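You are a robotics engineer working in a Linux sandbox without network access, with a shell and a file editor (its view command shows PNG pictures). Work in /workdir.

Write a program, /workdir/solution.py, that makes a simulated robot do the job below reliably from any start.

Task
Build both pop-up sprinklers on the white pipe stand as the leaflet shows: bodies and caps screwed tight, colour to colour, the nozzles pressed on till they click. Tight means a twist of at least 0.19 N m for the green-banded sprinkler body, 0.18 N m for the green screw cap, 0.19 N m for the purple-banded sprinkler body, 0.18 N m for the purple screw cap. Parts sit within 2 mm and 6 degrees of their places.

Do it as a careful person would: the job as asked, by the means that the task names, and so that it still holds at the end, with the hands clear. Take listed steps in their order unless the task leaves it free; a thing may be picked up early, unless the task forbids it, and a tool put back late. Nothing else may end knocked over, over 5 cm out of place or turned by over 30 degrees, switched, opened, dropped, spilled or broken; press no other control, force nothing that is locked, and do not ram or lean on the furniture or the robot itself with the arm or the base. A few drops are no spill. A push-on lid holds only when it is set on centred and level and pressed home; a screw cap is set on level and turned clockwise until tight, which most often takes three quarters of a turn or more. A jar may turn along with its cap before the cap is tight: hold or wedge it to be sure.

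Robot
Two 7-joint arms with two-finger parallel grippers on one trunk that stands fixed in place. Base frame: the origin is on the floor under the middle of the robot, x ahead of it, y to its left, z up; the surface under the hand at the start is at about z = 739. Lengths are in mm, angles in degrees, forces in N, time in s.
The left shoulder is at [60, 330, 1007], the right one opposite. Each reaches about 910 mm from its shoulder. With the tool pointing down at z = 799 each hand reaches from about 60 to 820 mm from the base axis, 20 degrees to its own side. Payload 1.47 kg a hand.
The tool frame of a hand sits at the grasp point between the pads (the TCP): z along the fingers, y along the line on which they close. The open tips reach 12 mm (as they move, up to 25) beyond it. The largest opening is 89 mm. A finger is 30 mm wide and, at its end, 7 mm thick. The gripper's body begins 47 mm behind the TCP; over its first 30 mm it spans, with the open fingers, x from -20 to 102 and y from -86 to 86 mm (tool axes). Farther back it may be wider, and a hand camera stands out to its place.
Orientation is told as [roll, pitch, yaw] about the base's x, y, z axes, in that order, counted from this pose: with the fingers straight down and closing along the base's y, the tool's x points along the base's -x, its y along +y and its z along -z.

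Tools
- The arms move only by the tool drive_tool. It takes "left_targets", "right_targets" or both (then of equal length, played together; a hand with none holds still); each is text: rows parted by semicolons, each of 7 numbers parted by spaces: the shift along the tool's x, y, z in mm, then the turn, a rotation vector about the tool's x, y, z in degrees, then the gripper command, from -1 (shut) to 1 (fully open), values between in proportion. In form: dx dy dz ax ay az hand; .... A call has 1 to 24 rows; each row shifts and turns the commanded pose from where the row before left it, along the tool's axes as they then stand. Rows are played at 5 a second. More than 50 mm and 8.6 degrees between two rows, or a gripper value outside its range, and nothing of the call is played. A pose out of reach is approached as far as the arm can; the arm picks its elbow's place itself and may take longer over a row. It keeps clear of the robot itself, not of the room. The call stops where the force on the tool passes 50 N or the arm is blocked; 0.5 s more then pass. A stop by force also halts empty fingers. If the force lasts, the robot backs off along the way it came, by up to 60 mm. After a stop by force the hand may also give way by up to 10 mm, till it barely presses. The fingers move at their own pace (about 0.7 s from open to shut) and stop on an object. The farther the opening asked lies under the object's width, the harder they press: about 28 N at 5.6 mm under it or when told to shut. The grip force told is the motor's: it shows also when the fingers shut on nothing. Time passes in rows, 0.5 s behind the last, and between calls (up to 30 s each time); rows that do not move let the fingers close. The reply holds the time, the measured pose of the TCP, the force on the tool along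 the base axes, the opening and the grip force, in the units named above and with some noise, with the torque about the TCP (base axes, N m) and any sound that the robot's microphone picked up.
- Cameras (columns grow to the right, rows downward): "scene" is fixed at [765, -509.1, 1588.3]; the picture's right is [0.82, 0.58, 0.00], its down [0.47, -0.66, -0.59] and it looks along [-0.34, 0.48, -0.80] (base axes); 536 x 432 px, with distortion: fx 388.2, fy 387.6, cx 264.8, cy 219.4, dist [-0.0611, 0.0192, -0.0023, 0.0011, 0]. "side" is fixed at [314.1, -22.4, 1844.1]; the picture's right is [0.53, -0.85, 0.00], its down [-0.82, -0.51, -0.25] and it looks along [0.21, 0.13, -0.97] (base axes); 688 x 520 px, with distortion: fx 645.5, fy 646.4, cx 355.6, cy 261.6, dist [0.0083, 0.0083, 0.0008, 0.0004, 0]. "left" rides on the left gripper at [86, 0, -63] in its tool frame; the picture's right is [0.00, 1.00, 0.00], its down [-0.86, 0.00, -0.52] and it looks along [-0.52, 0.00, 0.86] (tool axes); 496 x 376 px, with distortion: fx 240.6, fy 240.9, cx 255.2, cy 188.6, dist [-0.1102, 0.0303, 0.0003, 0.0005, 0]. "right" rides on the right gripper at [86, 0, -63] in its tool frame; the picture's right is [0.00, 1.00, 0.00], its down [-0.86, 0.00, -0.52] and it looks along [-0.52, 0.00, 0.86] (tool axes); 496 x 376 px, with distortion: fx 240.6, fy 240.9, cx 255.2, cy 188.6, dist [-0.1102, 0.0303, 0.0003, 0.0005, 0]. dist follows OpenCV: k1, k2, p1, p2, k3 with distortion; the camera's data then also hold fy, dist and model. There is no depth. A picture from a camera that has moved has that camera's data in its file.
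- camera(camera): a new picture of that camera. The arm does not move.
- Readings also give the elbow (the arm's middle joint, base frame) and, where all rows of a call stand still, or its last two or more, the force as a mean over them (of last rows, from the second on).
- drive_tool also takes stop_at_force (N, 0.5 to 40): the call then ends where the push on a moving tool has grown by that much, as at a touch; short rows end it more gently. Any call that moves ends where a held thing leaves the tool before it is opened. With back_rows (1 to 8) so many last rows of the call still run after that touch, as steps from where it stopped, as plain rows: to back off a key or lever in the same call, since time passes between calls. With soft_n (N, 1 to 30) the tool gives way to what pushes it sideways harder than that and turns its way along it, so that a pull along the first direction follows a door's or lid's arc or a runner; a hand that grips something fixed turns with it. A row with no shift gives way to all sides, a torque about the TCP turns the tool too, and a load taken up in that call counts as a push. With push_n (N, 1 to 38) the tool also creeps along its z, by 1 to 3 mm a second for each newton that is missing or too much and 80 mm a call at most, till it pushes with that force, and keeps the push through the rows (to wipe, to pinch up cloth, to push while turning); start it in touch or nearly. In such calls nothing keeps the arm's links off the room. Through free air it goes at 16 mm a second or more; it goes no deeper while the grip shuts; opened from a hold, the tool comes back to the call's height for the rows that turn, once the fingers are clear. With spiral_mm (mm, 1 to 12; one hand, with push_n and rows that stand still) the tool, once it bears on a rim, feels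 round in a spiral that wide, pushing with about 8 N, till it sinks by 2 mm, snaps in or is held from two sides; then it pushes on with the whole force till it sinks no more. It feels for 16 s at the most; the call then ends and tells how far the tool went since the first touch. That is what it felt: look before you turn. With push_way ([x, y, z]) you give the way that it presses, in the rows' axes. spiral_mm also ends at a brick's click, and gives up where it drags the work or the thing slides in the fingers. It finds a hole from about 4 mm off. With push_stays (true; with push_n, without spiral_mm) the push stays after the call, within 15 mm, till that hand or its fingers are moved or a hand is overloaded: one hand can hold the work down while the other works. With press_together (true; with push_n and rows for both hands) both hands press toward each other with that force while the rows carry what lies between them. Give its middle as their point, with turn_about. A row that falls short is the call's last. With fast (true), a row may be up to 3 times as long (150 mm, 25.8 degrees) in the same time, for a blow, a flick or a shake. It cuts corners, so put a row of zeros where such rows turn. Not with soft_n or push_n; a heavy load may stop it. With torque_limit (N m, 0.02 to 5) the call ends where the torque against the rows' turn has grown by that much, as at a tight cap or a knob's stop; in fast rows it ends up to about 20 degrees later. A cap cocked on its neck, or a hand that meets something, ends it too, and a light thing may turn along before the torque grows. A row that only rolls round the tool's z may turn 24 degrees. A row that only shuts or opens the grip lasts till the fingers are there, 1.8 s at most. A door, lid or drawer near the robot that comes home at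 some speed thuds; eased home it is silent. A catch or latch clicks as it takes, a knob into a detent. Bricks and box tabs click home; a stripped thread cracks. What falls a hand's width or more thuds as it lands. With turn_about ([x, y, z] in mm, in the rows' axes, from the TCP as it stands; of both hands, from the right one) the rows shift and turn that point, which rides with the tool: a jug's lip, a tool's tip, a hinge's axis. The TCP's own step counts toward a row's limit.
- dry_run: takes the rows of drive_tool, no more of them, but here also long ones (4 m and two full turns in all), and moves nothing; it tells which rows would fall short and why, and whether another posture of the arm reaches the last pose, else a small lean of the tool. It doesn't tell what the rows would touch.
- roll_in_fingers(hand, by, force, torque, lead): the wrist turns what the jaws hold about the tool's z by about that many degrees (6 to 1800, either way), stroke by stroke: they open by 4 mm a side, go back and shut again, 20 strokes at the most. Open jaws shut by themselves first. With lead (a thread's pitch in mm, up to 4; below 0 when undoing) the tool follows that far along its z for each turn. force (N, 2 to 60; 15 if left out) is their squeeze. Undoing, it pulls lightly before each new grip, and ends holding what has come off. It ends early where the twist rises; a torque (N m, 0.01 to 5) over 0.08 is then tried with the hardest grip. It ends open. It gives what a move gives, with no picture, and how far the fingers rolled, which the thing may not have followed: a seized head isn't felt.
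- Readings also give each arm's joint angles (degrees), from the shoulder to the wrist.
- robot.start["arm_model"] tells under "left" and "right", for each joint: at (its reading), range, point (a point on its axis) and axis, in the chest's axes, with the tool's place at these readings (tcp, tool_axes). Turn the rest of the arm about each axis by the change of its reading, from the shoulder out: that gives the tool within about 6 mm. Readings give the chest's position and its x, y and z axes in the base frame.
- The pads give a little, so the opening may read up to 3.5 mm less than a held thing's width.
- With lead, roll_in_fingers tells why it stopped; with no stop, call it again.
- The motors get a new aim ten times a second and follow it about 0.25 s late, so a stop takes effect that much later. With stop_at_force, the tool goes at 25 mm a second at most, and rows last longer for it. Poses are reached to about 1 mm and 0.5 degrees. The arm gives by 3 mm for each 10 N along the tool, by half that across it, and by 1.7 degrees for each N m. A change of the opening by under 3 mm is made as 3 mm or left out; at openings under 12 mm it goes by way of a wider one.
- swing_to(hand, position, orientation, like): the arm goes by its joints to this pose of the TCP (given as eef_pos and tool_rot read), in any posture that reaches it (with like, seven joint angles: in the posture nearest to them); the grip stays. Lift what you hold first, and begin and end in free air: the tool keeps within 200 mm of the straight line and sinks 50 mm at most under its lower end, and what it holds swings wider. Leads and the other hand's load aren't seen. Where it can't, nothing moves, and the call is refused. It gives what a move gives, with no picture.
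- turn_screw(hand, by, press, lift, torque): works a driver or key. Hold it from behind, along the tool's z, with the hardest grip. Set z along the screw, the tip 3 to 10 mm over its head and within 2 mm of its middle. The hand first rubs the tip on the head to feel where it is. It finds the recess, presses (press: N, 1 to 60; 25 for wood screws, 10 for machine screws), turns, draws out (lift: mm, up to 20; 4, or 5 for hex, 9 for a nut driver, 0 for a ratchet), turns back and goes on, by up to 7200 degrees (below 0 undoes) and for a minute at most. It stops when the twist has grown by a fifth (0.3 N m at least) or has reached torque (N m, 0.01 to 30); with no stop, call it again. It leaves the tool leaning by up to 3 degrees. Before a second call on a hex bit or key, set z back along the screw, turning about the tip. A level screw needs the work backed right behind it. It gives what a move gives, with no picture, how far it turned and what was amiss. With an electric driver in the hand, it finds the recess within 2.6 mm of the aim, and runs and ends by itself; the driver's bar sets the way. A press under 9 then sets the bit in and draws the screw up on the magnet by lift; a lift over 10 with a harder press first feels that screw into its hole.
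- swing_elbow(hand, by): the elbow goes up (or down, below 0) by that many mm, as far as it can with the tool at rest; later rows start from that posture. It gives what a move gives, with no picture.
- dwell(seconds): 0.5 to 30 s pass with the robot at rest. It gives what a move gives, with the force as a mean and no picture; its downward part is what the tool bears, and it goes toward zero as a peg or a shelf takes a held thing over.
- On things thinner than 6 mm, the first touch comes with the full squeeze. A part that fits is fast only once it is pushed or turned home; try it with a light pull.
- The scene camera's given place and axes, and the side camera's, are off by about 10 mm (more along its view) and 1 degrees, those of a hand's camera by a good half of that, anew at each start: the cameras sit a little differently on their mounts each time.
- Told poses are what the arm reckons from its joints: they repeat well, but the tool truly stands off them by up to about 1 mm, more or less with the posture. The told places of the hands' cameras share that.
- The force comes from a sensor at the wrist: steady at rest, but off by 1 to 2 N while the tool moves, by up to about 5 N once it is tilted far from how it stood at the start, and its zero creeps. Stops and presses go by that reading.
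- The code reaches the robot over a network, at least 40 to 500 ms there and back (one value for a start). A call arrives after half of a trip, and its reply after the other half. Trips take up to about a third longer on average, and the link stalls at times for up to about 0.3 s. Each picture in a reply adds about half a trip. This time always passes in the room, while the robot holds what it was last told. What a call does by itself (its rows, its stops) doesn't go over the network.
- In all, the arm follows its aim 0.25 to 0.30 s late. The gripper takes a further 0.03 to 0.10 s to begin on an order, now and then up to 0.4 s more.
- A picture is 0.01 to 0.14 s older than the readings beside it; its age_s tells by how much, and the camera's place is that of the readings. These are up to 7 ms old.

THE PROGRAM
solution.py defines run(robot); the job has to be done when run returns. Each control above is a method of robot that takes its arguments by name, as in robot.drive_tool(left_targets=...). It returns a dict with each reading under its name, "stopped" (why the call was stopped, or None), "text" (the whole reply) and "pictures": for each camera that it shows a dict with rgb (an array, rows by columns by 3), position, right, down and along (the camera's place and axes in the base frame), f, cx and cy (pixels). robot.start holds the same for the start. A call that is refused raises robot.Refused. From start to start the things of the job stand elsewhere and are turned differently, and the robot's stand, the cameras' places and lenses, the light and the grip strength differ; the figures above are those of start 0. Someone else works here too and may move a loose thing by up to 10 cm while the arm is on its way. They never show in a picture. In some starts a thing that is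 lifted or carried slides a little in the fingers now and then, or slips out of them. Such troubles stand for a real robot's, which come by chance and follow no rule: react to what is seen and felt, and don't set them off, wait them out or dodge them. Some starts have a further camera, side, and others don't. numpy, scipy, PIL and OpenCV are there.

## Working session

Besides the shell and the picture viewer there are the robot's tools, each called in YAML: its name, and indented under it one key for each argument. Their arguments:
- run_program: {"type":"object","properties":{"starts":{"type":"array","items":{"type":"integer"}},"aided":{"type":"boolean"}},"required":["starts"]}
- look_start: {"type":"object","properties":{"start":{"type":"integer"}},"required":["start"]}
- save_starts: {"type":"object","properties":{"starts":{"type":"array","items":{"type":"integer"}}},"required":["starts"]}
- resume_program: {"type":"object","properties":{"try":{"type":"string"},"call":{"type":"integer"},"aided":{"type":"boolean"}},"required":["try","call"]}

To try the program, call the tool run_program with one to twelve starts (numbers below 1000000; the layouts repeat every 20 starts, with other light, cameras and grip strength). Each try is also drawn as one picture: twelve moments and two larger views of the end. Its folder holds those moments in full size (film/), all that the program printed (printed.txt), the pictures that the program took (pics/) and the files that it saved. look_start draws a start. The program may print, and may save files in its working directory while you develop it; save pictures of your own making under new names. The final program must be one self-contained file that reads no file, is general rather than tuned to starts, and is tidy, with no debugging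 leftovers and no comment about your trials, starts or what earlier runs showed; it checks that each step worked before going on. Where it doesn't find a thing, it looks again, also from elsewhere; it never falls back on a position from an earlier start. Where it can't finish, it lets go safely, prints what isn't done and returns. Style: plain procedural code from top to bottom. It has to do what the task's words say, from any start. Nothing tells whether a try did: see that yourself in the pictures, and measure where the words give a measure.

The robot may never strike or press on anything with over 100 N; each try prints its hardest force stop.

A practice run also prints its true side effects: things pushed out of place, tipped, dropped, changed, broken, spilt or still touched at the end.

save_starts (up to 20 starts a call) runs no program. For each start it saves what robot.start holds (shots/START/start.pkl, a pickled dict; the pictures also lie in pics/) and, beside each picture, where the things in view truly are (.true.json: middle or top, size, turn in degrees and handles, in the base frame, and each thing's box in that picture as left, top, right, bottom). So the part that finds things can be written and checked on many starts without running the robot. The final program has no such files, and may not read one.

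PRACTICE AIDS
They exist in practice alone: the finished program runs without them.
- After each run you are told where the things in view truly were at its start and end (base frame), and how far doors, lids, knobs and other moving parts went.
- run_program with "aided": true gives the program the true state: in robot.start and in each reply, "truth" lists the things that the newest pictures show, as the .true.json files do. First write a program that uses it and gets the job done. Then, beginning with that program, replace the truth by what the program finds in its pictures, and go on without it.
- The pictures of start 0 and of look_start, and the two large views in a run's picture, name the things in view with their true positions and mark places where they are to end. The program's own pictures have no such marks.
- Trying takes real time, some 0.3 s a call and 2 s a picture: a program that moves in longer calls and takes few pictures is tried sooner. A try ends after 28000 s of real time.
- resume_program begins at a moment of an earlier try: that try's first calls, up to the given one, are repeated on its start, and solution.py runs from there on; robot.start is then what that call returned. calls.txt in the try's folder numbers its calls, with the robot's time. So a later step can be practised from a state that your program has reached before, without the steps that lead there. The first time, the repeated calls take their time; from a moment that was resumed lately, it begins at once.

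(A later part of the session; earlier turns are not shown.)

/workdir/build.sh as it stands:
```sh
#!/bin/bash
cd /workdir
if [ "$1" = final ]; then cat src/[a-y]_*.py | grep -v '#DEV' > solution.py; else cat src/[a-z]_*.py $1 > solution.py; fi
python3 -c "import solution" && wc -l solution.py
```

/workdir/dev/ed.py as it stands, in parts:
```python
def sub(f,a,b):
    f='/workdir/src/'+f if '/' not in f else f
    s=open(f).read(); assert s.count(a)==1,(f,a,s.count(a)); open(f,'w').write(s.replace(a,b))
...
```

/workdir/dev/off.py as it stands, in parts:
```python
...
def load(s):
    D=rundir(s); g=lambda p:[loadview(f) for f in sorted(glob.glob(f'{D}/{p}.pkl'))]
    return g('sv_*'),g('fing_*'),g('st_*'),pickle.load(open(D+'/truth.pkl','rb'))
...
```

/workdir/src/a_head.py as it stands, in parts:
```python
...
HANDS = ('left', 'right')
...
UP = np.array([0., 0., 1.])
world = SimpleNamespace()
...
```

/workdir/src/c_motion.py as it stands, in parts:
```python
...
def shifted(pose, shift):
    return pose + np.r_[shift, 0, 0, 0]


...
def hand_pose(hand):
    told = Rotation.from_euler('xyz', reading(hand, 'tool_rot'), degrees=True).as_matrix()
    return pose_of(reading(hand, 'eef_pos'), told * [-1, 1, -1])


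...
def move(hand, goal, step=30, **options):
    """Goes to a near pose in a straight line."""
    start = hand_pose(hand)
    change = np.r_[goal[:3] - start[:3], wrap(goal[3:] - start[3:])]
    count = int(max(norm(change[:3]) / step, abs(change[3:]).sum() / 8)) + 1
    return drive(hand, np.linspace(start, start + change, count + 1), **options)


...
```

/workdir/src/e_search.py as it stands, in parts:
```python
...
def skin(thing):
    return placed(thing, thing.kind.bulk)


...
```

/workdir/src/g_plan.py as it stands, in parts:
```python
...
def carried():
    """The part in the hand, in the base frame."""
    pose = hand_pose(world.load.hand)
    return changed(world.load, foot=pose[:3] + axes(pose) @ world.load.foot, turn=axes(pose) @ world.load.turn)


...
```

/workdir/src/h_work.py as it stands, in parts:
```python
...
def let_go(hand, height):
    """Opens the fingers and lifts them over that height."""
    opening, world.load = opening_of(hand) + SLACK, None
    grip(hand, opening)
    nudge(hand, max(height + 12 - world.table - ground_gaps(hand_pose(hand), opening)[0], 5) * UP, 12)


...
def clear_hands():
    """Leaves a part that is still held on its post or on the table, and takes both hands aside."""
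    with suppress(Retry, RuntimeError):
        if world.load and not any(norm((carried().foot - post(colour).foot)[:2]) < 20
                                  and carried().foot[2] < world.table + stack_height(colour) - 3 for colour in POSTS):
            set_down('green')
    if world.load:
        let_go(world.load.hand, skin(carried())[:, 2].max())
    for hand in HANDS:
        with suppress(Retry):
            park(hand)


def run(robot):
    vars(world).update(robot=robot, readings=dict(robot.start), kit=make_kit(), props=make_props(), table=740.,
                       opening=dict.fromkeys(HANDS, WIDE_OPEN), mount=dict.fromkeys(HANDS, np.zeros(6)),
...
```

```bash
cd /workdir && grep -n "" runs/031_start97/log.txt | awk -F'[][ ]' '{t=$2+0} t>=690 && t<=1075' | grep -v PECK | cut -c1-190 | head -50; grep -h SLID runs/02[6-9]*/log.txt runs/031*/log.txt | wc -l;  grep -B6 SLID runs/02[6-9]*/log.txt runs/031*/log.txt | grep -E "SLID|TRUTH load" | cut -c1-150 | head -60
```

```text
93:[696 p57]   TRUTH purple-banded sprinkler body [659.0, -434.0, 801.0] 1.0 0 [741.0, 861.0]
94:[702 p58]   near (0.95, 'filter')
95:[702 p58]   stand [-0.7 -0.  -0.4] 1.54
96:[718 p60]   near (0.8, 'holder')
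97:[718 p60]    close purple body [ 660. -435.  801.] 0 score 0.59 0.69 1.59 err 1.1 
98:[723 p61]   low [ 0.01 -0.12  0.04] z -0.3 0.71 0.75 0.97
99:[733 p61]   gripped 36.3 36.4 [   0.28    0.43    0.35 -360.      0.3    -0.2 ] [0.  0.  0.1 0.  0.  0. ] [ 0.  -0.2  0.1]
100:[734 p62]   load [ 0.1 -0.1  0.3 -0.8] [0.82] [0.81] -0.0 36.3
101:[756 p63]   load [-0.1 -2.1  0.4 -1.1] [0.74] [0.72] 2.2 36.3
102:[756 p63]   SLID 2.2
103:[756 p63]   aim [-0.03 -0.03 -0.  ] 0.79 [0. 0. 0.] 0.79
122:[939 p63] RETRY the purple body does not go in
123:[952 p64]   TRUTH load off [ 0.1 -0.5  3.6] tilt 1 0.4
124:[952 p64]   load [ 1.9  0.9  0.1 -0.1] [0.82] [0.82] -3.3 36.1
125:[952 p64]   SLID -3.2
126:[957 p64]   set down [ 0.3 -0.  -0.1] [ 0.8 -0.5  2.4]
127:[961 p64] PLAN purple body [525. -84. 742.] 2 ('right', (0.0, 30.0, 1), True)
128:[968 p65]   TRUTH purple-banded sprinkler body [525.0, -83.0, 801.0] 43.0 0 [741.0, 861.0]
129:[974 p66]   near (0.89, 'filter')
130:[974 p66]   stand [-0.8  1.3 -0.3] 1.57
131:[989 p68]   near (0.97, 'stand')
132:[989 p68]    close purple body [526. -83. 801.] 0 score 0.57 0.71 1.46 err 1.0 
133:[995 p69]   low [ 0.16  0.16 -0.26] z -0.6 0.69 0.67 0.99
134:[1003 p69]   gripped 36.3 36.4 [-0.25  0.45 -0.05 -0.    0.    0.1 ] [0. 0. 0. 0. 0. 0.] [-0.1  0.1 -0.1]
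135:[1004 p70]   load [ 0.2  0.1  0.2 -0.4] [0.77] [0.76] -0.4 36.3
136:[1019 p71]   load [-0.1 -1.7  0.4 -0.6] [0.74] [0.69] 1.8 36.3
137:[1019 p71]   SLID 2.2
138:[1019 p71]   aim [-0.1   0.08 -0.  ] 0.76 [0. 0. 0.] 0.76
140:[1038 p71]   HELD [-0.09426043 -0.31468348 -4.50752465]
13
runs/026_start81/log.txt-[1255 p78]   TRUTH load off [ 0.3 -0.7 -3.2] tilt 1 0.3
runs/026_start81/log.txt:[1255 p78]   SLID 1.8
runs/026_start81/log.txt:[2793 p164]   SLID -5.7
runs/026_start83/log.txt:[444 p35]   SLID 1.5
runs/028_start86/log.txt-[1458 p105]   TRUTH load off [ 4.  -0.6 -3.3] tilt 90 62.7
runs/028_start86/log.txt-[1466 p106]   TRUTH load off [ 4.  -0.4 -3.7] tilt 27 0.2
runs/028_start86/log.txt:[1466 p106]   SLID -1.9
runs/028_start87/log.txt:[1009 p69]   SLID -1.7
runs/028_start90/log.txt-[1414 p78]   TRUTH load off [-0.  -0.2 -5. ] tilt 0 0.2
runs/028_start90/log.txt:[1414 p78]   SLID 3.0
runs/028_start90/log.txt-[2871 p150]   TRUTH load off [-0.  -0.8 -5.8] tilt 0 0.2
runs/028_start90/log.txt:[2871 p150]   SLID 5.1
runs/031_start92/log.txt:[189 p21]   SLID -2.5
runs/031_start96/log.txt:[204 p21]   SLID 3.0
runs/031_start96/log.txt:[487 p35]   SLID -2.0
runs/031_start97/log.txt:[756 p63]   SLID 2.2
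runs/031_start97/log.txt-[952 p64]   TRUTH load off [ 0.1 -0.5  3.6] tilt 1 0.4
runs/031_start97/log.txt:[952 p64]   SLID -3.2
runs/031_start97/log.txt:[1019 p71]   SLID 2.2
```

```bash
cd /workdir && python3 - <<'E'
exec(open('dev/ed.py').read())
sub('h_work','''    if world.load:
        let_go(world.load.hand, skin(carried())[:, 2].max())
    for hand in HANDS:''','''    with suppress(Retry):
        if world.load:
            hand, lowest = world.load.hand, skin(carried())[:, 2].min()
            move(hand, shifted(hand_pose(hand), (world.table - lowest) * UP), 5, stop_at_force=3)
            let_go(hand, skin(carried())[:, 2].max())
    for hand in HANDS:''')
E
cat dev/ed.py; grep -n -A22 "def clear_hands" src/h_work.py; cat src/d_vision.py src/e_search.py
```

```text
def sub(f,a,b):
    f='/workdir/src/'+f if '/' not in f else f
    s=open(f).read(); assert s.count(a)==1,(f,a,s.count(a)); open(f,'w').write(s.replace(a,b))
def between(f,a,b,new):
    f='/workdir/src/'+f if '/' not in f else f
    s=open(f).read(); i=s.index(a); j=s.index(b,i+1) if b else len(s); open(f,'w').write(s[:i]+new+s[j:])
380:def clear_hands():
381-    """Leaves a part that is still held on its post or on the table, and takes both hands aside."""
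382-    with suppress(Retry, RuntimeError):
383-        if world.load and not any(norm((carried().foot - post(colour).foot)[:2]) < 20
384-                                  and carried().foot[2] < world.table + stack_height(colour) - 3 for colour in POSTS):
385-            set_down('green')
386-    if world.load:
387-        let_go(world.load.hand, skin(carried())[:, 2].max())
388-    for hand in HANDS:
389-        with suppress(Retry):
390-            park(hand)
391-
392-
393-def run(robot):
394-    vars(world).update(robot=robot, readings=dict(robot.start), kit=make_kit(), props=make_props(), table=740.,
395-                       opening=dict.fromkeys(HANDS, WIDE_OPEN), mount=dict.fromkeys(HANDS, np.zeros(6)),
396-                       finger_views={}, tone={}, fitted={colour: ['post'] for colour in POSTS}, stand=None,
397-                       leaflet=None, loose=[], clutter=np.zeros(CELLS, bool), load=None, clicked=False, doubt=True,
398-                       surveys=0, post_views=[])
399-    dev_start()  #DEV
400-    to_do = list(product(STEPS, POSTS))
401-    try:
402-        for hand in HANDS:

# ---------------------------------------------------------------- cameras and outlines

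def make_view(hand, shot):
    return SimpleNamespace(hand=hand, image=shot['rgb'].astype(np.float32), place=np.array(shot['position']),
                           turn=np.c_[shot['right'], shot['down'], shot['along']], lens=shot['dist'],
                           focal=np.array([shot['f'], shot['fy']]), middle=np.array([shot['cx'], shot['cy']]),
                           pose=hand_pose(hand), opening=opening_of(hand),
                           free=np.ones(shot['rgb'].shape[:2], np.uint8), colours=None)


def take_view(hand):
    world.readings.update(world.robot.dwell(seconds=0.5))
    check_hold()
    reply = world.robot.camera(camera=hand)
    dev_view(hand, reply)  #DEV
    return make_view(hand, reply['pictures'][hand])


def eye(view):
    return view.place + view.turn @ world.mount[view.hand][:3]


def project(view, points, mount=None):
    """Pixels of points in the base frame; mount is the camera's shift and turn from its told place."""
    mount = world.mount[view.hand] if mount is None else mount
    seen = ((points - view.place) @ view.turn - mount[:3]) @ cv2.Rodrigues(np.radians(mount[3:]))[0]
    flat = seen[..., :2] / np.maximum(seen[..., 2:], 5)
    k1, k2, p1, p2, k3 = view.lens
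    square = np.minimum(flat[..., :1] ** 2 + flat[..., 1:] ** 2, 3)
    stretch = 1 + square * (k1 + square * (k2 + square * k3)) + 2 * flat @ [[p2], [p1]]
    return (flat * stretch + square * [p2, p1]) * view.focal + view.middle


def cover(view, points):
    """Marks the pixels behind a convex body as hidden."""
    hull = cv2.convexHull(project(view, points).round().astype(np.int32))
    cv2.fillConvexPoly(view.free, hull, 0)
    cv2.polylines(view.free, [hull], True, 0, 5)


def cover_fingers(view):
    for box, side in product(hand_boxes(view.opening)[:3], (1, -1)):
        box = np.maximum(box, [-99, view.opening / 2, -99])
        cover(view, np.array(list(product(*box.T))) * [1, side, 1] @ axes(view.pose).T + view.pose[:3])
    view.free[:3] = view.free[-45:] = view.free[:, :3] = view.free[:, -3:] = 0
    return view


def lookup(image, pixels):
    index = np.clip(pixels + 0.5, 0, [image.shape[1] - 1, image.shape[0] - 1]).astype(int)
    return image[index[..., 1], index[..., 0]]


def frame_along(axis):
    """A rotation whose z is that axis and whose y is level."""
    return spin('z', heading(axis)) @ spin('y', np.degrees(np.arccos(np.clip(axis[2], -1, 1))))


def rod_outline(tubes, viewer):
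    """Points and tangents of the rims and flanks of a stack of tubes that the viewer can see."""
    ring = spin('z', np.arange(3.75, 360, 7.5))
    points, tangents = [], []
    for outer, inner, low, high, _ in filter(lambda tube: tube[4], tubes):
        for radius, height in product({outer, inner} - {0}, (low, high)):
            points.append(ring[:, :, 0] * radius + height * UP)
            tangents.append(ring[:, :, 1])
        spread = np.degrees(np.arccos(outer / max(norm(viewer[:2]), outer)))
        heights = np.linspace(low, high, int(min(high - low, 20)) + 2)[1:-1, None]
        for flank in spin('z', heading(viewer) + np.array([spread, -spread]))[:, :, 0]:
            points.append(flank * outer + heights * UP)
            tangents.append(np.ones_like(heights) * UP)
    points, tangents = np.vstack(points), np.vstack(tangents)
    rays = viewer - points
    run = (rays[:, :2] ** 2).sum(1) + 1e-9
    nearest = -(points * rays)[:, :2].sum(1) / run
    visible = np.ones(len(points), bool)
    for outer, _, low, high, _ in tubes:
        half = np.sqrt(np.maximum(nearest ** 2 - ((points[:, :2] ** 2).sum(1) - (0.99 * outer) ** 2) / run, 0))
        slab = np.sort(([low + 0.04, high - 0.04] - points[:, 2:]) / (rays[:, 2:] + 1e-9))
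        visible &= np.minimum(nearest + half, slab[:, 1]) <= np.maximum(np.maximum(nearest - half, slab[:, 0]), 0)
    return points[visible], tangents[visible]


def outline(rods, viewer):
    pieces = []
    for foot, axis, tubes in rods:
        turn = frame_along(axis)
        points, tangents = rod_outline(tubes, (viewer - foot) @ turn)
        pieces.append([points @ turn.T + foot, tangents @ turn.T])
    return np.concatenate(pieces, axis=1)


def finger_outline(opening):
    pieces = []
    for (start, end, count), side in product(FINGER_EDGES[:6 if opening < 55 else 4], (1, -1)):
        points = (np.linspace(start, end, count) + [0, opening / 2, tip_length(opening)]) * [1, side, 1]
        pieces.append([points, np.gradient(points, axis=0)])
    return np.concatenate(pieces, axis=1)


def nearest_edges(view, pixels, normals, reach):
    """How far along each normal the likeliest edge lies, and how strong it is."""
    steps = np.arange(-reach - 1.5, reach + 1.51, 0.5)
    profile = 0
    for aside in (-1, 0, 1):
        line = (pixels + aside * normals[:, ::-1] * [-1, 1])[:, None] + steps[:, None] * normals[:, None]
        profile += cv2.remap(view.image, line.astype(np.float32), None, cv2.INTER_CUBIC, borderMode=cv2.BORDER_REPLICATE)
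    slope = norm(profile[:, 3:] - profile[:, :-3], axis=2) / 7.8
    before, here, after, steps = slope[:, :-2], slope[:, 1:-1], slope[:, 2:], steps[2:-3] + 0.25
    merit = (here >= before) * (here > after) * (here > 2) * np.sqrt(here) * np.exp(-(steps / reach) ** 2)
    best = np.arange(len(pixels)), merit.argmax(1)
    between = 0.25 * (before - after)[best] / np.minimum((before - 2 * here + after)[best], -1e-6)
    return steps[best[1]] + np.clip(between, -0.25, 0.25), here[best] * (merit[best] > 0)


def edge_normals(view, points, tangents, mount=None):
    along = project(view, points + 0.1 * tangents, mount) - project(view, points, mount)
    return along[:, ::-1] * [1, -1] / (norm(along, axis=1, keepdims=True) + 1e-12)


def edge_votes(view, points, tangents, shifts):
    """How well an outline lies on the picture's edges at each of many shifts."""
    rise, run = np.gradient(cv2.GaussianBlur(np.sqrt(view.image), (0, 0), 1.2), axis=(0, 1))
    normals, votes = edge_normals(view, points, tangents), np.zeros(len(shifts))
    for point, normal in zip(points, normals):
        if lookup(view.free, project(view, point)):
            pixels = project(view, point + shifts)
            votes += np.sqrt(norm(lookup(run, pixels) * normal[0] + lookup(rise, pixels) * normal[1], axis=1))
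    return votes


def grid(half, step, size):
    """Points round zero, a step apart, in so many dimensions."""
    return np.array(list(product(np.arange(-half, half + step / 2, step), repeat=size)))


def fit(sightings, start, spread, reaches):
    """Changes the values till the outlines lie on the edges in the pictures.

    A sighting is a view, a function that gives an outline as a viewer sees it, and a function that
    turns the values into that outline's turn and origin and the camera's mount.  Returns the
    values and, for each sighting, the share of its outline that lies on an edge.
    """
    def pixels_of(view, place, points, values):
        turn, origin, mount = place(values)
        return project(view, points @ turn.T + origin, mount)

    start, spread = np.array(start, float), np.array(spread, float)
    values, nudges = start.copy(), np.eye(len(start)) * 0.01
    for reach in reaches:
        slopes, misses, weights, support = [np.zeros((0, len(start)))], [[]], [[]], []
        for view, shape, place in sightings:
            turn, origin, mount = place(values)
            points, tangents = shape((eye(view) - origin) @ turn)
            pixels = pixels_of(view, place, points, values)
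            free = lookup(view.free, pixels) > 0
            if free.sum() < max(12, 0.25 * len(free)):
                support.append(np.nan)
                continue
            points, pixels = points[free], pixels[free]
            normals = edge_normals(view, points @ turn.T + origin, tangents[free] @ turn.T, mount)
            miss, strength = nearest_edges(view, pixels, normals, reach)
            slopes.append(np.transpose([((pixels_of(view, place, points, values + nudge) - pixels) * normals).sum(1)
                                        for nudge in nudges]) / 0.01)
            misses.append(miss)
            weights.append(np.minimum(strength / 10, 1))
            support.append(np.mean(np.minimum(strength / 5, 1) * (abs(miss) < 0.8)))
        slopes, misses, weights = np.vstack(slopes), np.concatenate(misses), np.concatenate(weights)
        change = np.zeros(len(start))
        for _ in range(6):
            trust = slopes.T * weights ** 2 / (1 + ((misses - slopes @ change) / (0.22 * reach)) ** 2)
            change = np.linalg.solve(trust @ slopes + np.diag(spread ** -2), trust @ misses + (start - values) / spread ** 2)
        values += change
    return values, np.array(support)


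def finger_sighting(view):
    shape = finger_outline(view.opening)
    view.free[:3] = view.free[-3:] = view.free[:, :3] = view.free[:, -3:] = 0
    return view, lambda viewer: shape, lambda mount: (axes(view.pose), view.pose[:3], mount)


def mount_from_fingers(views):
    """Where a hand's camera sits on its mount, from the fingers that it sees, and how well they fit."""
    sightings, shifts, votes = [finger_sighting(view) for view in views], grid(21, 1.5, 3) * [1, 1, 1.5], 0
    for view in views:
        points, tangents = finger_outline(view.opening) @ axes(view.pose).T
        votes += edge_votes(view, points + view.pose[:3], tangents, -shifts @ view.turn.T)
    fits = [fit(sightings, np.r_[shift, 0, 0, 0], [10, 10, 20, 1, 1, 1], (5, 4, 3, 2, 2))
            for shift in shifts[np.argsort(-votes)[:8]]]
    mount, support = max(fits, key=lambda result: result[1].mean())
    return mount + ROUNDED_EDGES, support.mean()


# ---------------------------------------------------------------- finding things by colour

# How freely a fit may shift a thing along x, y and z and turn it about them.
ACROSS, ON_TABLE, ANY_WAY = (3, 3, 0.02, 0.01, 0.01, 0.01), (3, 3, 0.5, 0.01, 0.01, 3), (3, 3, 3, 3, 3, 3)
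CELL, CORNER, CELLS = 3, np.array([120, -840]), np.array([360, 560])
COLOURS = ('green', 'purple', 'red', 'yellow', 'white', 'dark', 'grey', 'wood', 'wire', 'light', 'any', 'bare', 'top')


def ramp(values, start, end):
    return np.clip((values - start) / (end - start), 0, 1)


def tones(view):
    """Brightness, redness and blueness of each pixel, as logarithms."""
    return np.log(view.image + 8) @ np.float32([[1 / 3, 1, 0], [1 / 3, -1, -1], [1 / 3, 0, 1]])


def table_tone(views):
    points = np.c_[grid(1, 0.05, 2) * [120, 450] + [510, 0], np.full(41 ** 2, world.table)]
    return np.median(np.vstack([lookup(tones(view), project(view, points))[lookup(view.free, project(view, points)) > 0]
                                for view in views]), axis=0)


def colours_of(view):
    """How much each pixel looks like each colour, judged against the table round it; last, if it is seen at all."""
    if view.colours is None:
        tone, ground = tones(view), world.tone[view.hand]
        top = np.exp(-(((cv2.GaussianBlur(tone, (0, 0), 1) - ground) / [0.6, 0.08, 0.11]) ** 2).sum(2))
        small = cv2.resize(tone, None, fx=0.25, fy=0.25, interpolation=cv2.INTER_AREA)
        for width in (1.5, 1, 1):
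            alike = np.exp(-(((small - ground) / [0.2, 0.05, 0.08] / width) ** 2).sum(2))
            alike *= cv2.resize(view.free, alike.shape[::-1])
            sums = cv2.GaussianBlur(np.dstack([alike[..., None] * small + ground / 30, alike + 1 / 30]), (0, 0), 8)
            ground = sums[..., :3] / sums[..., 3:]
        level, red, blue = np.moveaxis(tone - cv2.resize(ground, tone.shape[1::-1]), 2, 0)
        green, purple = ramp(-red, 0.25, 0.4), ramp(blue + np.minimum(red, 0.1), 0.25, 0.4)
        scarlet, yellow = ramp(red - blue.clip(0), 0.22, 0.4), ramp(-blue, 0.28, 0.42) * (1 - green)
        wood = ramp(red - blue, 0.03, 0.1) * (1 - scarlet)
        plain = ramp(blue - red, 0.07, 0.2) * (1 - green) * (1 - purple)
        grain = cv2.GaussianBlur(abs(level - cv2.GaussianBlur(level, (0, 0), 1.5)), (0, 0), 1.5)
        dark = ramp(-level, 0.4, 0.7) * (1 - green) * (1 - wood)
        grey, light = plain * ramp(-level, 0, 0.2) * ramp(level, -1.2, -0.8), plain * ramp(level, -0.35, 0)
        wire = ramp(blue - red, 0.02, 0.12) * ramp(grain, 0.01, 0.04) * (1 - green) * (1 - purple)
        white = ramp(blue - red, 0.05, 0.15) * ramp(level, 0.05, 0.22) * (1 - purple)
        anything = np.minimum(plain + dark + green + purple + scarlet + yellow, 1)
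        shares = [green, purple, scarlet, yellow, white, dark, grey, np.maximum(wood, wire), wire, light,
                  anything, 1 - anything, top, np.ones_like(level)]
        view.colours = np.dstack(shares).astype(np.float32) * view.free[..., None]
    return view.colours


def colour_layer(views, height):
    """The colours that the views agree on, for each cell of a level plane over the table."""
    coarse = np.dstack(np.indices(CELLS // 8) * 8 + 3.5) * CELL + CORNER
    coarse = np.dstack([coarse, np.full(CELLS // 8, world.table + height)])
    total = sum(cv2.remap(colours_of(view), cv2.resize(np.float32(project(view, coarse)), CELLS[::-1].tolist()),
                          None, cv2.INTER_LINEAR) for view in views)
    return np.uint8(250 * np.moveaxis(total[..., :-1] / np.maximum(total[..., -1:], 1.5), 2, 0)).copy()


def probes(kind, height, pitch):
    """Points, colours and weights: points on a resting thing count for it, points round it against it."""
    points = np.vstack([points for points, _ in kind.patches]) @ spin('y', pitch).T + height * UP
    colours = np.concatenate([[COLOURS.index(colour)] * len(points) for points, colour in kind.patches])
    if kind.role == 'body' and pitch % 180 == 0:
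        colours[:] = COLOURS.index('any')
    around = kind.around
    if around is None:
        flat = points * [1, 1, 0]
        around = (flat[:, None] + 8 * spin('z', np.arange(0, 360, 45))[:, :, 0]).reshape(-1, 3)
        around = around[KDTree(np.unique(np.r_[flat, flat / 2], axis=0)).query(around)[0] > 7.3]
        around[::2, 2] = (points[:, 2].max() - 5) * (kind.role in SEATS)
    inner, outer = (np.random.default_rng(0).permutation(len(some))[:120] for some in (points, around))
    weights = np.bincount(colours[inner])[colours[inner]] ** -0.5
    return (np.r_[points[inner], around[outer]], np.r_[colours[inner], [COLOURS.index(kind.unlike)] * len(outer)],
            np.r_[weights / weights.sum(), np.full(len(outer), -1 / len(outer))])


def search(kind, rest, layer, vacant=True, count=1, region=True):
    """The best matches for a kind of thing in one of its ways to rest; they differ in yaw or, if it is round, in place."""
    def best(seeds, steps):
        scores = sum(weight / 250 * cells.take(seeds + step, mode='clip') for cells, step, weight in zip(maps, steps, weights))
        return seeds[scores.argmax()], scores.max()

    points, colours, weights = probes(kind, *rest)
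    maps = [(layer(4 * round(point[2] / 4))[colour] * (vacant | (weight < 0))).ravel()
            for point, colour, weight in zip(points, colours, weights)]
    anchor = np.lexsort((norm(points, axis=1), colours, weights < 0))[0]
    is_round = kind.role in SEATS and rest[1] % 180 == 0
    yaws = [0] * count if is_round else kind.yaws
    seeds = np.flatnonzero(region & (ndimage.maximum_filter(maps[anchor].reshape(CELLS), 25 if is_round else 3) > 80))
    seeds = np.random.default_rng(0).permutation(seeds)[:500000 // len(yaws)]
    found, near = [], np.int_(grid(6, 1, 2)) @ [CELLS[1], 1]
    for yaw in yaws:
        steps = np.rint((points - points[anchor]) @ spin('z', yaw).T / CELL).astype(int) @ [CELLS[1], 1, 0]
        seed, score = best(best(np.r_[0, seeds], steps)[0] + near, steps)
        place = np.array(divmod(seed, CELLS[1])) * CELL + CORNER - (spin('z', yaw) @ points[anchor])[:2]
        found.append(SimpleNamespace(kind=kind, foot=np.r_[place, world.table + rest[0]],
                                     turn=spin('z', yaw) @ spin('y', rest[1]), rest=rest, score=score))
        if is_round:
            seeds = np.setdiff1d(seeds, seed + np.add.outer(near, near))
    return [max(some, key=lambda thing: thing.score) for some in np.array_split(found, count)]


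def placed(thing, points):
    return np.array(points) @ thing.turn.T + thing.foot


def skin(thing):
    return placed(thing, thing.kind.bulk)


def changed(thing, **changes):
    return SimpleNamespace(**{**vars(thing), **changes})


def footprint(points):
    """The cells under a convex body."""
    cells = np.int32(np.rint((points[:, :2] - CORNER) / CELL))[:, ::-1]
    return cv2.fillConvexPoly(np.zeros(CELLS, np.uint8), cv2.convexHull(cells.copy()), 1) > 0


def vacant_cells(things):
    """The cells of the table top that these things leave free."""
    taken = np.any([footprint(placed(thing, points)) for thing in things for points, _ in thing.kind.patches], axis=0)
    return world.top & ~world.clutter & ~ndimage.maximum_filter(taken, 5)


def mean_seen(values):
    return np.nansum(values) / max(np.isfinite(values).sum(), 1)


def is_propped(thing):
    return thing.rest not in thing.kind.rests


def refined(thing, views, spread=None, reaches=(3, 2, 1.5, 1.5)):
    """The thing, shifted and turned by about that spread till its outline lies on the edges in the views."""
    def place(values):
        return cv2.Rodrigues(np.radians(values[3:]))[0] @ thing.turn, thing.foot + values[:3], None

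    sightings = [(view, partial(outline, thing.kind.rods), place) for view in views]
    values, support = fit(sightings, np.zeros(6), spread or (ANY_WAY if is_propped(thing) else ON_TABLE), reaches)
    turn, foot, _ = place(values)
    return changed(thing, foot=foot, turn=turn, support=mean_seen(support))


def likeness(thing, view):
    """How far a thing's picture has its colours, and how far the rim round it is covered; nan if it is out of sight."""
    labels, colours = np.full_like(view.free, 255), colours_of(view)
    free = colours[..., -1] > 0
    patches = [(placed(thing, points), colour) for points, colour in thing.kind.patches]
    if np.mean(lookup(free, project(view, skin(thing)))) < 0.4:
        return np.nan, np.nan
    for points, colour in sorted(patches, key=lambda patch: -norm(patch[0].mean(0) - eye(view))):
        cv2.fillConvexPoly(labels, cv2.convexHull(np.int32(project(view, points).round())), COLOURS.index(colour))
    inside = [colours[(labels == colour) & free, colour] for colour in np.unique(labels[free])[:-1]]
    away = cv2.distanceTransform(np.uint8(labels == 255), cv2.DIST_L2, 3) * norm(patches[0][0][0] - eye(view)) / view.focal[0]
    rim = colours[(away > 6) & (away < 11) & free, COLOURS.index(thing.kind.unlike)]
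    return np.average([some.mean() for some in inside], weights=[len(some) ** 0.5 for some in inside]), rim.mean()


def rated(thing, views, spread=None):
    """The thing, refined, with its merit by its edges and its colours."""
    thing = refined(thing, views, spread, (6, 4, 3, 2, 1.5))
    shares = np.array([likeness(thing, view) for view in views]) @ [1, -1]
    return changed(thing, merit=thing.support + mean_seen(shares) + 0.05 * upright(thing) - 0.1 * is_propped(thing))


def found_anew(thing, views):
    """The best match for a thing that may have been pushed and turned a little."""
    shifts, guesses = grid(21, 1.5, 2) @ np.eye(2, 3), []
    for turn in spin('z', np.arange(-15, 15.1, 1.5)) @ thing.turn:
        votes = 0
        for view in views:
            points, tangents = outline(thing.kind.rods, (eye(view) - thing.foot) @ turn)[:, ::4] @ turn.T
            votes += edge_votes(view, points + thing.foot, tangents, shifts)
        guesses.append(changed(thing, turn=turn, foot=thing.foot + shifts[votes.argmax()], score=votes.max()))
    guesses.sort(key=lambda guess: -guess.score)
    return max((rated(guess, views) for guess in [thing, *guesses[:3]]), key=lambda guess: guess.merit)Traceback (most recent call last):
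  File "<stdin>", line 2, in <module>
  File "<string>", line 3, in sub
FileNotFoundError: [Errno 2] No such file or directory: '/workdir/src/h_work'
```

```bash
cd /workdir && python3 - <<'E'
exec(open('dev/ed.py').read())
sub('h_work.py','''    if world.load:
        let_go(world.load.hand, skin(carried())[:, 2].max())
    for hand in HANDS:''','''    with suppress(Retry):
        if world.load:
            hand, lowest = world.load.hand, skin(carried())[:, 2].min()
            move(hand, shifted(hand_pose(hand), (world.table - lowest) * UP), 5, stop_at_force=3)
            let_go(hand, skin(carried())[:, 2].max())
    for hand in HANDS:''')
E
./build.sh final && python3 -m pyflakes solution.py; awk 'length>125' solution.py | wc -l; awk 'length>120' solution.py | wc -l; grep -n "dev\|log(" solution.py | head; ./build.sh
```

```text
1732 solution.py
5
19
739:    return np.log(view.image + 8) @ np.float32([[1 / 3, 1, 0], [1 / 3, -1, -1], [1 / 3, 0, 1]])
1806 solution.py
python3.13: No module named pyflakes
```

run_program:
  starts: [100,101,102,103,104,105,117]
  aided: true

```text
start 100: the program ran to its end; ended at 2600 s after 1681 calls; force stops 0; side effects: none; picture: runs/037_start100/film.png
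truly, at the start (base frame, mm): white pipe stand middle [520.0, 86.0, 771.0], turned -78.0 degrees; short riser stem middle [349.0, 259.0, 794.0], turned 155.0 degrees; short riser spring middle [328.0, 456.0, 774.0], turned -28.0 degrees; wiper seal middle [710.0, 201.0, 751.0], turned 146.0 degrees; nozzle filter middle [518.0, 261.0, 755.0], turned -48.0 degrees; tall riser stem middle [687.0, -39.0, 811.0], turned 101.0 degrees; tall riser spring middle [423.0, -285.0, 803.0], turned -108.0 degrees; wiper seal middle [770.0, -220.0, 751.0], turned 34.0 degrees; nozzle filter middle [553.0, -313.0, 755.0], turned 98.0 degrees; green-banded sprinkler body middle [583.0, 440.0, 763.0], turned 14.0 degrees; green screw cap middle [363.0, 69.0, 753.0], turned 111.0 degrees; yellow spray nozzle middle [720.0, 87.0, 753.0], turned 92.0 degrees; purple-banded sprinkler body middle [590.0, -125.0, 763.0], turned -12.0 degrees; purple screw cap middle [595.0, -238.0, 753.0], turned 77.0 degrees; red spray nozzle middle [375.0, -52.0, 753.0], turned 107.0 degrees; wooden parts holder middle [379.0, 420.0, 763.0], turned -84.0 degrees
truly, at the end (base frame, mm): white pipe stand middle [521.0, 88.0, 771.0], turned -78.0 degrees; short riser stem middle [493.0, 144.0, 852.0], turned 139.0 degrees; short riser spring middle [492.0, 144.0, 836.0], turned -74.0 degrees; wiper seal middle [493.0, 143.0, 873.0], turned 147.0 degrees; nozzle filter middle [493.0, 144.0, 892.0], turned -92.0 degrees; tall riser stem middle [518.0, 26.0, 869.0], turned 112.0 degrees; tall riser spring middle [519.0, 26.0, 854.0], turned -75.0 degrees; wiper seal middle [518.0, 26.0, 908.0], turned 52.0 degrees; nozzle filter middle [519.0, 26.0, 928.0], turned 130.0 degrees; green-banded sprinkler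 body middle [493.0, 143.0, 829.0], turned 79.0 degrees; green screw cap middle [493.0, 143.0, 870.0], turned -119.0 degrees; yellow spray nozzle middle [493.0, 144.0, 903.0], turned 86.0 degrees; purple-banded sprinkler body middle [518.0, 26.0, 846.0], turned 63.0 degrees; purple screw cap middle [518.0, 26.0, 905.0], turned -123.0 degrees; red spray nozzle middle [518.0, 26.0, 939.0], turned 117.0 degrees; wooden parts holder middle [379.0, 420.0, 763.0], turned -84.0 degrees
Trying again: the green body is not under the hand.
Trying again: the green body is not where it was.
Both sprinklers are built.

start 101: the program ran to its end; ended at 2964 s after 1743 calls; force stops 0; side effects: none; picture: runs/037_start101/film.png
truly, at the start (base frame, mm): white pipe stand middle [498.0, 100.0, 758.0], turned 137.0 degrees; short riser stem middle [345.0, 283.0, 781.0], turned -177.0 degrees; short riser spring middle [529.0, 416.0, 761.0], turned -40.0 degrees; wiper seal middle [399.0, 605.0, 738.0], turned 24.0 degrees; nozzle filter middle [664.0, 270.0, 742.0], turned -68.0 degrees; tall riser stem middle [745.0, 74.0, 798.0], turned -89.0 degrees; tall riser spring middle [573.0, -296.0, 791.0], turned -105.0 degrees; wiper seal middle [747.0, -272.0, 738.0], turned 51.0 degrees; nozzle filter middle [462.0, -91.0, 742.0], turned 63.0 degrees; green-banded sprinkler body middle [561.0, 335.0, 750.0], turned -130.0 degrees; green screw cap middle [539.0, 519.0, 740.0], turned 12.0 degrees; yellow spray nozzle middle [714.0, 432.0, 740.0], turned -71.0 degrees; purple-banded sprinkler body middle [700.0, 300.0, 750.0], turned 95.0 degrees; purple screw cap middle [465.0, -175.0, 740.0], turned 44.0 degrees; red spray nozzle middle [739.0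, -83.0, 740.0], turned -68.0 degrees; wooden parts holder middle [581.0, -267.0, 750.0], turned -105.0 degrees
truly, at the end (base frame, mm): white pipe stand middle [493.0, 101.0, 758.0], turned 137.0 degrees; short riser stem middle [546.0, 71.0, 839.0], turned 153.0 degrees; short riser spring middle [547.0, 71.0, 823.0], turned -87.0 degrees; wiper seal middle [459.0, 153.0, 895.0], turned -41.0 degrees; nozzle filter middle [460.0, 153.0, 914.0], turned -93.0 degrees; tall riser stem middle [459.0, 153.0, 856.0], turned -101.0 degrees; tall riser spring middle [458.0, 153.0, 841.0], turned -61.0 degrees; wiper seal middle [546.0, 70.0, 860.0], turned 80.0 degrees; nozzle filter middle [547.0, 70.0, 879.0], turned 77.0 degrees; green-banded sprinkler body middle [547.0, 71.0, 816.0], turned 122.0 degrees; green screw cap middle [547.0, 71.0, 857.0], turned 112.0 degrees; yellow spray nozzle middle [546.0, 71.0, 890.0], turned -108.0 degrees; purple-banded sprinkler body middle [459.0, 153.0, 834.0], turned -121.0 degrees; purple screw cap middle [459.0, 153.0, 892.0], turned -146.0 degrees; red spray nozzle middle [460.0, 153.0, 925.0], turned -32.0 degrees; wooden parts holder middle [389.0, 448.0, 750.0], turned -84.0 degrees
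Trying again: the green cap is not under the hand.
Trying again: the green cap is not where it was.
Both sprinklers are built.

start 102: the program ran to its end; ended at 2547 s after 1641 calls; force stops 0; side effects: none; picture: runs/037_start102/film.png
truly, at the start (base frame, mm): white pipe stand middle [619.0, 214.0, 773.0], turned 9.0 degrees; short riser stem middle [450.0, 449.0, 796.0], turned -71.0 degrees; short riser spring middle [432.0, 255.0, 776.0], turned -39.0 degrees; wiper seal middle [569.0, 384.0, 753.0], turned -126.0 degrees; nozzle filter middle [362.0, 504.0, 757.0], turned -55.0 degrees; tall riser stem middle [684.0, -46.0, 813.0], turned 18.0 degrees; tall riser spring middle [452.0, -212.0, 806.0], turned -78.0 degrees; wiper seal middle [654.0, -140.0, 753.0], turned -44.0 degrees; nozzle filter middle [546.0, -166.0, 757.0], turned -100.0 degrees; green-banded sprinkler body middle [693.0, 498.0, 765.0], turned -35.0 degrees; green screw cap middle [503.0, 589.0, 755.0], turned 151.0 degrees; yellow spray nozzle middle [351.0, 304.0, 755.0], turned -109.0 degrees; purple-banded sprinkler body middle [500.0, -31.0, 765.0], turned 67.0 degrees; purple screw cap middle [430.0, 166.0, 755.0], turned 55.0 degrees; red spray nozzle middle [600.0, -171.0, 755.0], turned 132.0 degrees; wooden parts holder middle [446.0, -183.0, 765.0], turned -78.0 degrees
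truly, at the end (base frame, mm): white pipe stand middle [617.0, 216.0, 773.0], turned 7.0 degrees; short riser stem middle [559.0, 195.0, 854.0], turned -100.0 degrees; short riser spring middle [558.0, 196.0, 838.0], turned -48.0 degrees; wiper seal middle [559.0, 195.0, 876.0], turned -154.0 degrees; nozzle filter middle [559.0, 195.0, 895.0], turned -73.0 degrees; tall riser stem middle [678.0, 208.0, 871.0], turned 32.0 degrees; tall riser spring middle [678.0, 209.0, 856.0], turned -43.0 degrees; wiper seal middle [678.0, 209.0, 911.0], turned -19.0 degrees; nozzle filter middle [679.0, 208.0, 929.0], turned -69.0 degrees; green-banded sprinkler body middle [559.0, 194.0, 831.0], turned -157.0 degrees; green screw cap middle [559.0, 194.0, 873.0], turned -114.0 degrees; yellow spray nozzle middle [559.0, 195.0, 906.0], turned -120.0 degrees; purple-banded sprinkler body middle [678.0, 208.0, 849.0], turned -50.0 degrees; purple screw cap middle [678.0, 208.0, 908.0], turned -163.0 degrees; red spray nozzle middle [678.0, 208.0, 940.0], turned 166.0 degrees; wooden parts holder middle [395.0, 543.0, 765.0], turned -82.0 degrees
Both sprinklers are built.

start 103: the program ran to its end; ended at 2403 s after 1587 calls; force stops 0; side effects: none; picture: runs/037_start103/film.png
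truly, at the start (base frame, mm): white pipe stand middle [592.0, -8.0, 769.0], turned -103.0 degrees; short riser stem middle [901.0, 318.0, 792.0], turned -22.0 degrees; short riser spring middle [481.0, 152.0, 772.0], turned -163.0 degrees; wiper seal middle [545.0, 217.0, 749.0], turned 101.0 degrees; nozzle filter middle [544.0, 488.0, 753.0], turned -157.0 degrees; tall riser stem middle [735.0, -67.0, 809.0], turned 118.0 degrees; tall riser spring middle [457.0, -414.0, 802.0], turned -122.0 degrees; wiper seal middle [430.0, -59.0, 749.0], turned 32.0 degrees; nozzle filter middle [507.0, -215.0, 753.0], turned 124.0 degrees; green-banded sprinkler body middle [420.0, 170.0, 761.0], turned -95.0 degrees; green screw cap middle [804.0, 431.0, 751.0], turned -30.0 degrees; yellow spray nozzle middle [691.0, 164.0, 751.0], turned 52.0 degrees; purple-banded sprinkler body middle [634.0, -320.0, 761.0], turned -142.0 degrees; purple screw cap middle [437.0, 36.0, 751.0], turned -86.0 degrees; red spray nozzle middle [416.0, -231.0, 751.0], turned -123.0 degrees; wooden parts holder middle [473.0, -388.0, 761.0], turned -122.0 degrees
truly, at the end (base frame, mm): white pipe stand middle [589.0, -6.0, 769.0], turned -103.0 degrees; short riser stem middle [588.0, 56.0, 850.0], turned -58.0 degrees; short riser spring middle [588.0, 57.0, 834.0], turned 177.0 degrees; wiper seal middle [588.0, 56.0, 871.0], turned 78.0 degrees; nozzle filter middle [588.0, 57.0, 891.0], turned 121.0 degrees; tall riser stem middle [561.0, -61.0, 867.0], turned 120.0 degrees; tall riser spring middle [561.0, -62.0, 852.0], turned -78.0 degrees; wiper seal middle [560.0, -61.0, 906.0], turned 24.0 degrees; nozzle filter middle [560.0, -61.0, 925.0], turned 135.0 degrees; green-banded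 sprinkler body middle [588.0, 55.0, 827.0], turned -174.0 degrees; green screw cap middle [588.0, 55.0, 868.0], turned 67.0 degrees; yellow spray nozzle middle [588.0, 57.0, 901.0], turned 38.0 degrees; purple-banded sprinkler body middle [561.0, -61.0, 844.0], turned 76.0 degrees; purple screw cap middle [561.0, -61.0, 903.0], turned 55.0 degrees; red spray nozzle middle [561.0, -61.0, 936.0], turned -104.0 degrees; wooden parts holder middle [523.0, 394.0, 761.0], turned -100.0 degrees
Both sprinklers are built.

start 104: the program ran to its end; ended at 5363 s after 3074 calls; force stops 0; side effects: none; picture: runs/037_start104/film.png
truly, at the start (base frame, mm): white pipe stand middle [568.0, 118.0, 772.0], turned -102.0 degrees; short riser stem middle [636.0, 335.0, 795.0], turned -1.0 degrees; short riser spring middle [443.0, 406.0, 775.0], turned 34.0 degrees; wiper seal middle [766.0, 201.0, 752.0], turned 121.0 degrees; nozzle filter middle [434.0, 187.0, 756.0], turned 21.0 degrees; tall riser stem middle [530.0, -119.0, 812.0], turned -118.0 degrees; tall riser spring middle [350.0, -234.0, 805.0], turned -76.0 degrees; wiper seal middle [550.0, -196.0, 752.0], turned -46.0 degrees; nozzle filter middle [638.0, -211.0, 756.0], turned -34.0 degrees; green-banded sprinkler body middle [734.0, 98.0, 764.0], turned -147.0 degrees; green screw cap middle [748.0, 311.0, 754.0], turned 175.0 degrees; yellow spray nozzle middle [447.0, 251.0, 754.0], turned 128.0 degrees; purple-banded sprinkler body middle [367.0, -45.0, 764.0], turned -54.0 degrees; purple screw cap middle [566.0, -314.0, 754.0], turned 161.0 degrees; red spray nozzle middle [583.0, -69.0, 754.0], turned -157.0 degrees; wooden parts holder middle [342.0, -205.0, 764.0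], turned -76.0 degrees
truly, at the end (base frame, mm): white pipe stand middle [557.0, 117.0, 772.0], turned -103.0 degrees; short riser stem middle [555.0, 179.0, 853.0], turned -23.0 degrees; short riser spring middle [554.0, 180.0, 837.0], turned -6.0 degrees; wiper seal middle [556.0, 178.0, 874.0], turned 76.0 degrees; nozzle filter middle [526.0, 219.0, 751.0], turned 102.0 degrees; tall riser stem middle [528.0, 62.0, 870.0], turned -111.0 degrees; tall riser spring middle [527.0, 62.0, 855.0], turned -36.0 degrees; wiper seal middle [528.0, 62.0, 909.0], turned -38.0 degrees; nozzle filter middle [555.0, 179.0, 894.0], turned 1.0 degrees; green-banded sprinkler body middle [555.0, 179.0, 830.0], turned -149.0 degrees; green screw cap middle [555.0, 179.0, 871.0], turned -67.0 degrees; yellow spray nozzle middle [447.0, 251.0, 754.0], turned 128.0 degrees; purple-banded sprinkler body middle [529.0, 62.0, 847.0], turned 133.0 degrees; purple screw cap middle [529.0, 62.0, 906.0], turned -26.0 degrees; red spray nozzle middle [583.0, -69.0, 754.0], turned -157.0 degrees; wooden parts holder middle [511.0, 499.0, 764.0], turned -102.0 degrees
Trying again: the purple body has left the fingers.
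Trying again: the purple body has left the fingers.
Trying again: no hand can get at the filter.
Trying again: no hand can get at the filter.
Trying again: no hand can get at the filter.
Trying again: no hand can get at the filter.
Trying again: no hand can get at the filter.
Trying again: no hand can get at the filter.
Trying again: no hand can get at the filter.
Trying again: no hand can get at the filter.
Trying again: no hand can get at the filter.
Trying again: no hand can get at the filter.
Trying again: no hand can get at the filter.
Trying again: no hand can get at the filter.
Trying again: no hand can get at the filter.
Trying again: no hand can get at the filter.
Trying again: no hand can get at the filter.
Trying again: no hand can get at the filter.
Trying again: no hand can get at the filter.
Trying again: no hand can get at the filter.
Trying again: no hand can get at the filter.
Trying again: no hand can get at the filter.
Trying again: no hand can get at the filter.
Trying again: no hand can get at the filter.
Trying again: no hand can get at the filter.
Trying again: no hand can get at the filter.
Trying again: no hand can get at the filter.
Stopped: the filter of the purple sprinkler could not be fitted. Not done: filter (purple), nozzle (green), nozzle (purple)

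start 105: the program ran to its end; ended at 3036 s after 1712 calls; force stops 0; side effects: none; picture: runs/037_start105/film.png
truly, at the start (base frame, mm): white pipe stand middle [598.0, -31.0, 765.0], turned 88.0 degrees; short riser stem middle [738.0, 0.0, 788.0], turned 92.0 degrees; short riser spring middle [747.0, 172.0, 768.0], turned 40.0 degrees; wiper seal middle [421.0, 65.0, 745.0], turned -128.0 degrees; nozzle filter middle [535.0, 152.0, 744.0], turned 53.0 degrees; tall riser stem middle [545.0, -252.0, 805.0], turned 12.0 degrees; tall riser spring middle [481.0, -454.0, 798.0], turned -93.0 degrees; wiper seal middle [697.0, -353.0, 745.0], turned 60.0 degrees; nozzle filter middle [488.0, -347.0, 749.0], turned 107.0 degrees; green-banded sprinkler body middle [616.0, 290.0, 757.0], turned -115.0 degrees; green screw cap middle [679.0, 197.0, 747.0], turned 175.0 degrees; yellow spray nozzle middle [662.0, 140.0, 747.0], turned 149.0 degrees; purple-banded sprinkler body middle [753.0, -187.0, 757.0], turned 69.0 degrees; purple screw cap middle [431.0, -105.0, 747.0], turned -55.0 degrees; red spray nozzle middle [631.0, -265.0, 747.0], turned 130.0 degrees; wooden parts holder middle [508.0, 230.0, 757.0], turned -105.0 degrees
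truly, at the end (base frame, mm): white pipe stand middle [595.0, -34.0, 765.0], turned 87.0 degrees; short riser stem middle [608.0, -94.0, 846.0], turned 91.0 degrees; short riser spring middle [608.0, -94.0, 830.0], turned 8.0 degrees; wiper seal middle [613.0, 25.0, 903.0], turned -137.0 degrees; nozzle filter middle [612.0, 25.0, 922.0], turned 42.0 degrees; tall riser stem middle [613.0, 25.0, 864.0], turned 22.0 degrees; tall riser spring middle [613.0, 25.0, 848.0], turned 67.0 degrees; wiper seal middle [608.0, -94.0, 868.0], turned 79.0 degrees; nozzle filter middle [608.0, -94.0, 887.0], turned -60.0 degrees; green-banded sprinkler body middle [607.0, -94.0, 823.0], turned 39.0 degrees; green screw cap middle [607.0, -94.0, 865.0], turned 171.0 degrees; yellow spray nozzle middle [607.0, -94.0, 898.0], turned 110.0 degrees; purple-banded sprinkler body middle [613.0, 26.0, 841.0], turned -100.0 degrees; purple screw cap middle [613.0, 26.0, 900.0], turned 87.0 degrees; red spray nozzle middle [612.0, 25.0, 933.0], turned 153.0 degrees; wooden parts holder middle [482.0, -424.0, 757.0], turned -93.0 degrees
Trying again: the stand has shifted.
Both sprinklers are built.

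start 117: the program ran to its end; ended at 3188 s after 1783 calls; force stops 0; side effects: none; picture: runs/037_start117/film.png
truly, at the start (base frame, mm): white pipe stand middle [612.0, -108.0, 775.0], turned 80.0 degrees; short riser stem middle [797.0, 149.0, 798.0], turned 112.0 degrees; short riser spring middle [465.0, 268.0, 778.0], turned -44.0 degrees; wiper seal middle [438.0, 39.0, 755.0], turned 143.0 degrees; nozzle filter middle [735.0, 76.0, 759.0], turned 158.0 degrees; tall riser stem middle [423.0, -98.0, 815.0], turned 13.0 degrees; tall riser spring middle [406.0, -409.0, 808.0], turned -142.0 degrees; wiper seal middle [660.0, -309.0, 755.0], turned 82.0 degrees; nozzle filter middle [337.0, -474.0, 759.0], turned -43.0 degrees; green-banded sprinkler body middle [471.0, 217.0, 767.0], turned -139.0 degrees; green screw cap middle [623.0, 86.0, 757.0], turned 162.0 degrees; yellow spray nozzle middle [648.0, 151.0, 757.0], turned -21.0 degrees; purple-banded sprinkler body middle [675.0, -413.0, 767.0], turned 35.0 degrees; purple screw cap middle [385.0, -228.0, 757.0], turned -127.0 degrees; red spray nozzle middle [340.0, -122.0, 757.0], turned 23.0 degrees; wooden parts holder middle [430.0, -390.0, 767.0], turned -142.0 degrees
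truly, at the end (base frame, mm): white pipe stand middle [609.0, -106.0, 775.0], turned 79.0 degrees; short riser stem middle [611.0, -168.0, 856.0], turned 74.0 degrees; short riser spring middle [612.0, -168.0, 840.0], turned -102.0 degrees; nozzle filter middle [635.0, -51.0, 931.0], turned 148.0 degrees; tall riser stem middle [635.0, -51.0, 874.0], turned 122.0 degrees; tall riser spring middle [636.0, -50.0, 858.0], turned 9.0 degrees; wiper seal middle [612.0, -168.0, 878.0], turned 92.0 degrees; nozzle filter middle [612.0, -167.0, 898.0], turned 7.0 degrees; green-banded sprinkler body middle [612.0, -168.0, 833.0], turned -133.0 degrees; green screw cap middle [612.0, -168.0, 875.0], turned -75.0 degrees; yellow spray nozzle middle [611.0, -168.0, 909.0], turned -23.0 degrees; purple-banded sprinkler body middle [635.0, -50.0, 851.0], turned -112.0 degrees; purple screw cap middle [635.0, -50.0, 910.0], turned 13.0 degrees; red spray nozzle middle [635.0, -51.0, 942.0], turned 14.0 degrees; wooden parts holder middle [430.0, -390.0, 767.0], turned -142.0 degrees
Trying again: the seal is not under the hand.
Trying again: the seal is not where it was.
Both sprinklers are built.
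```

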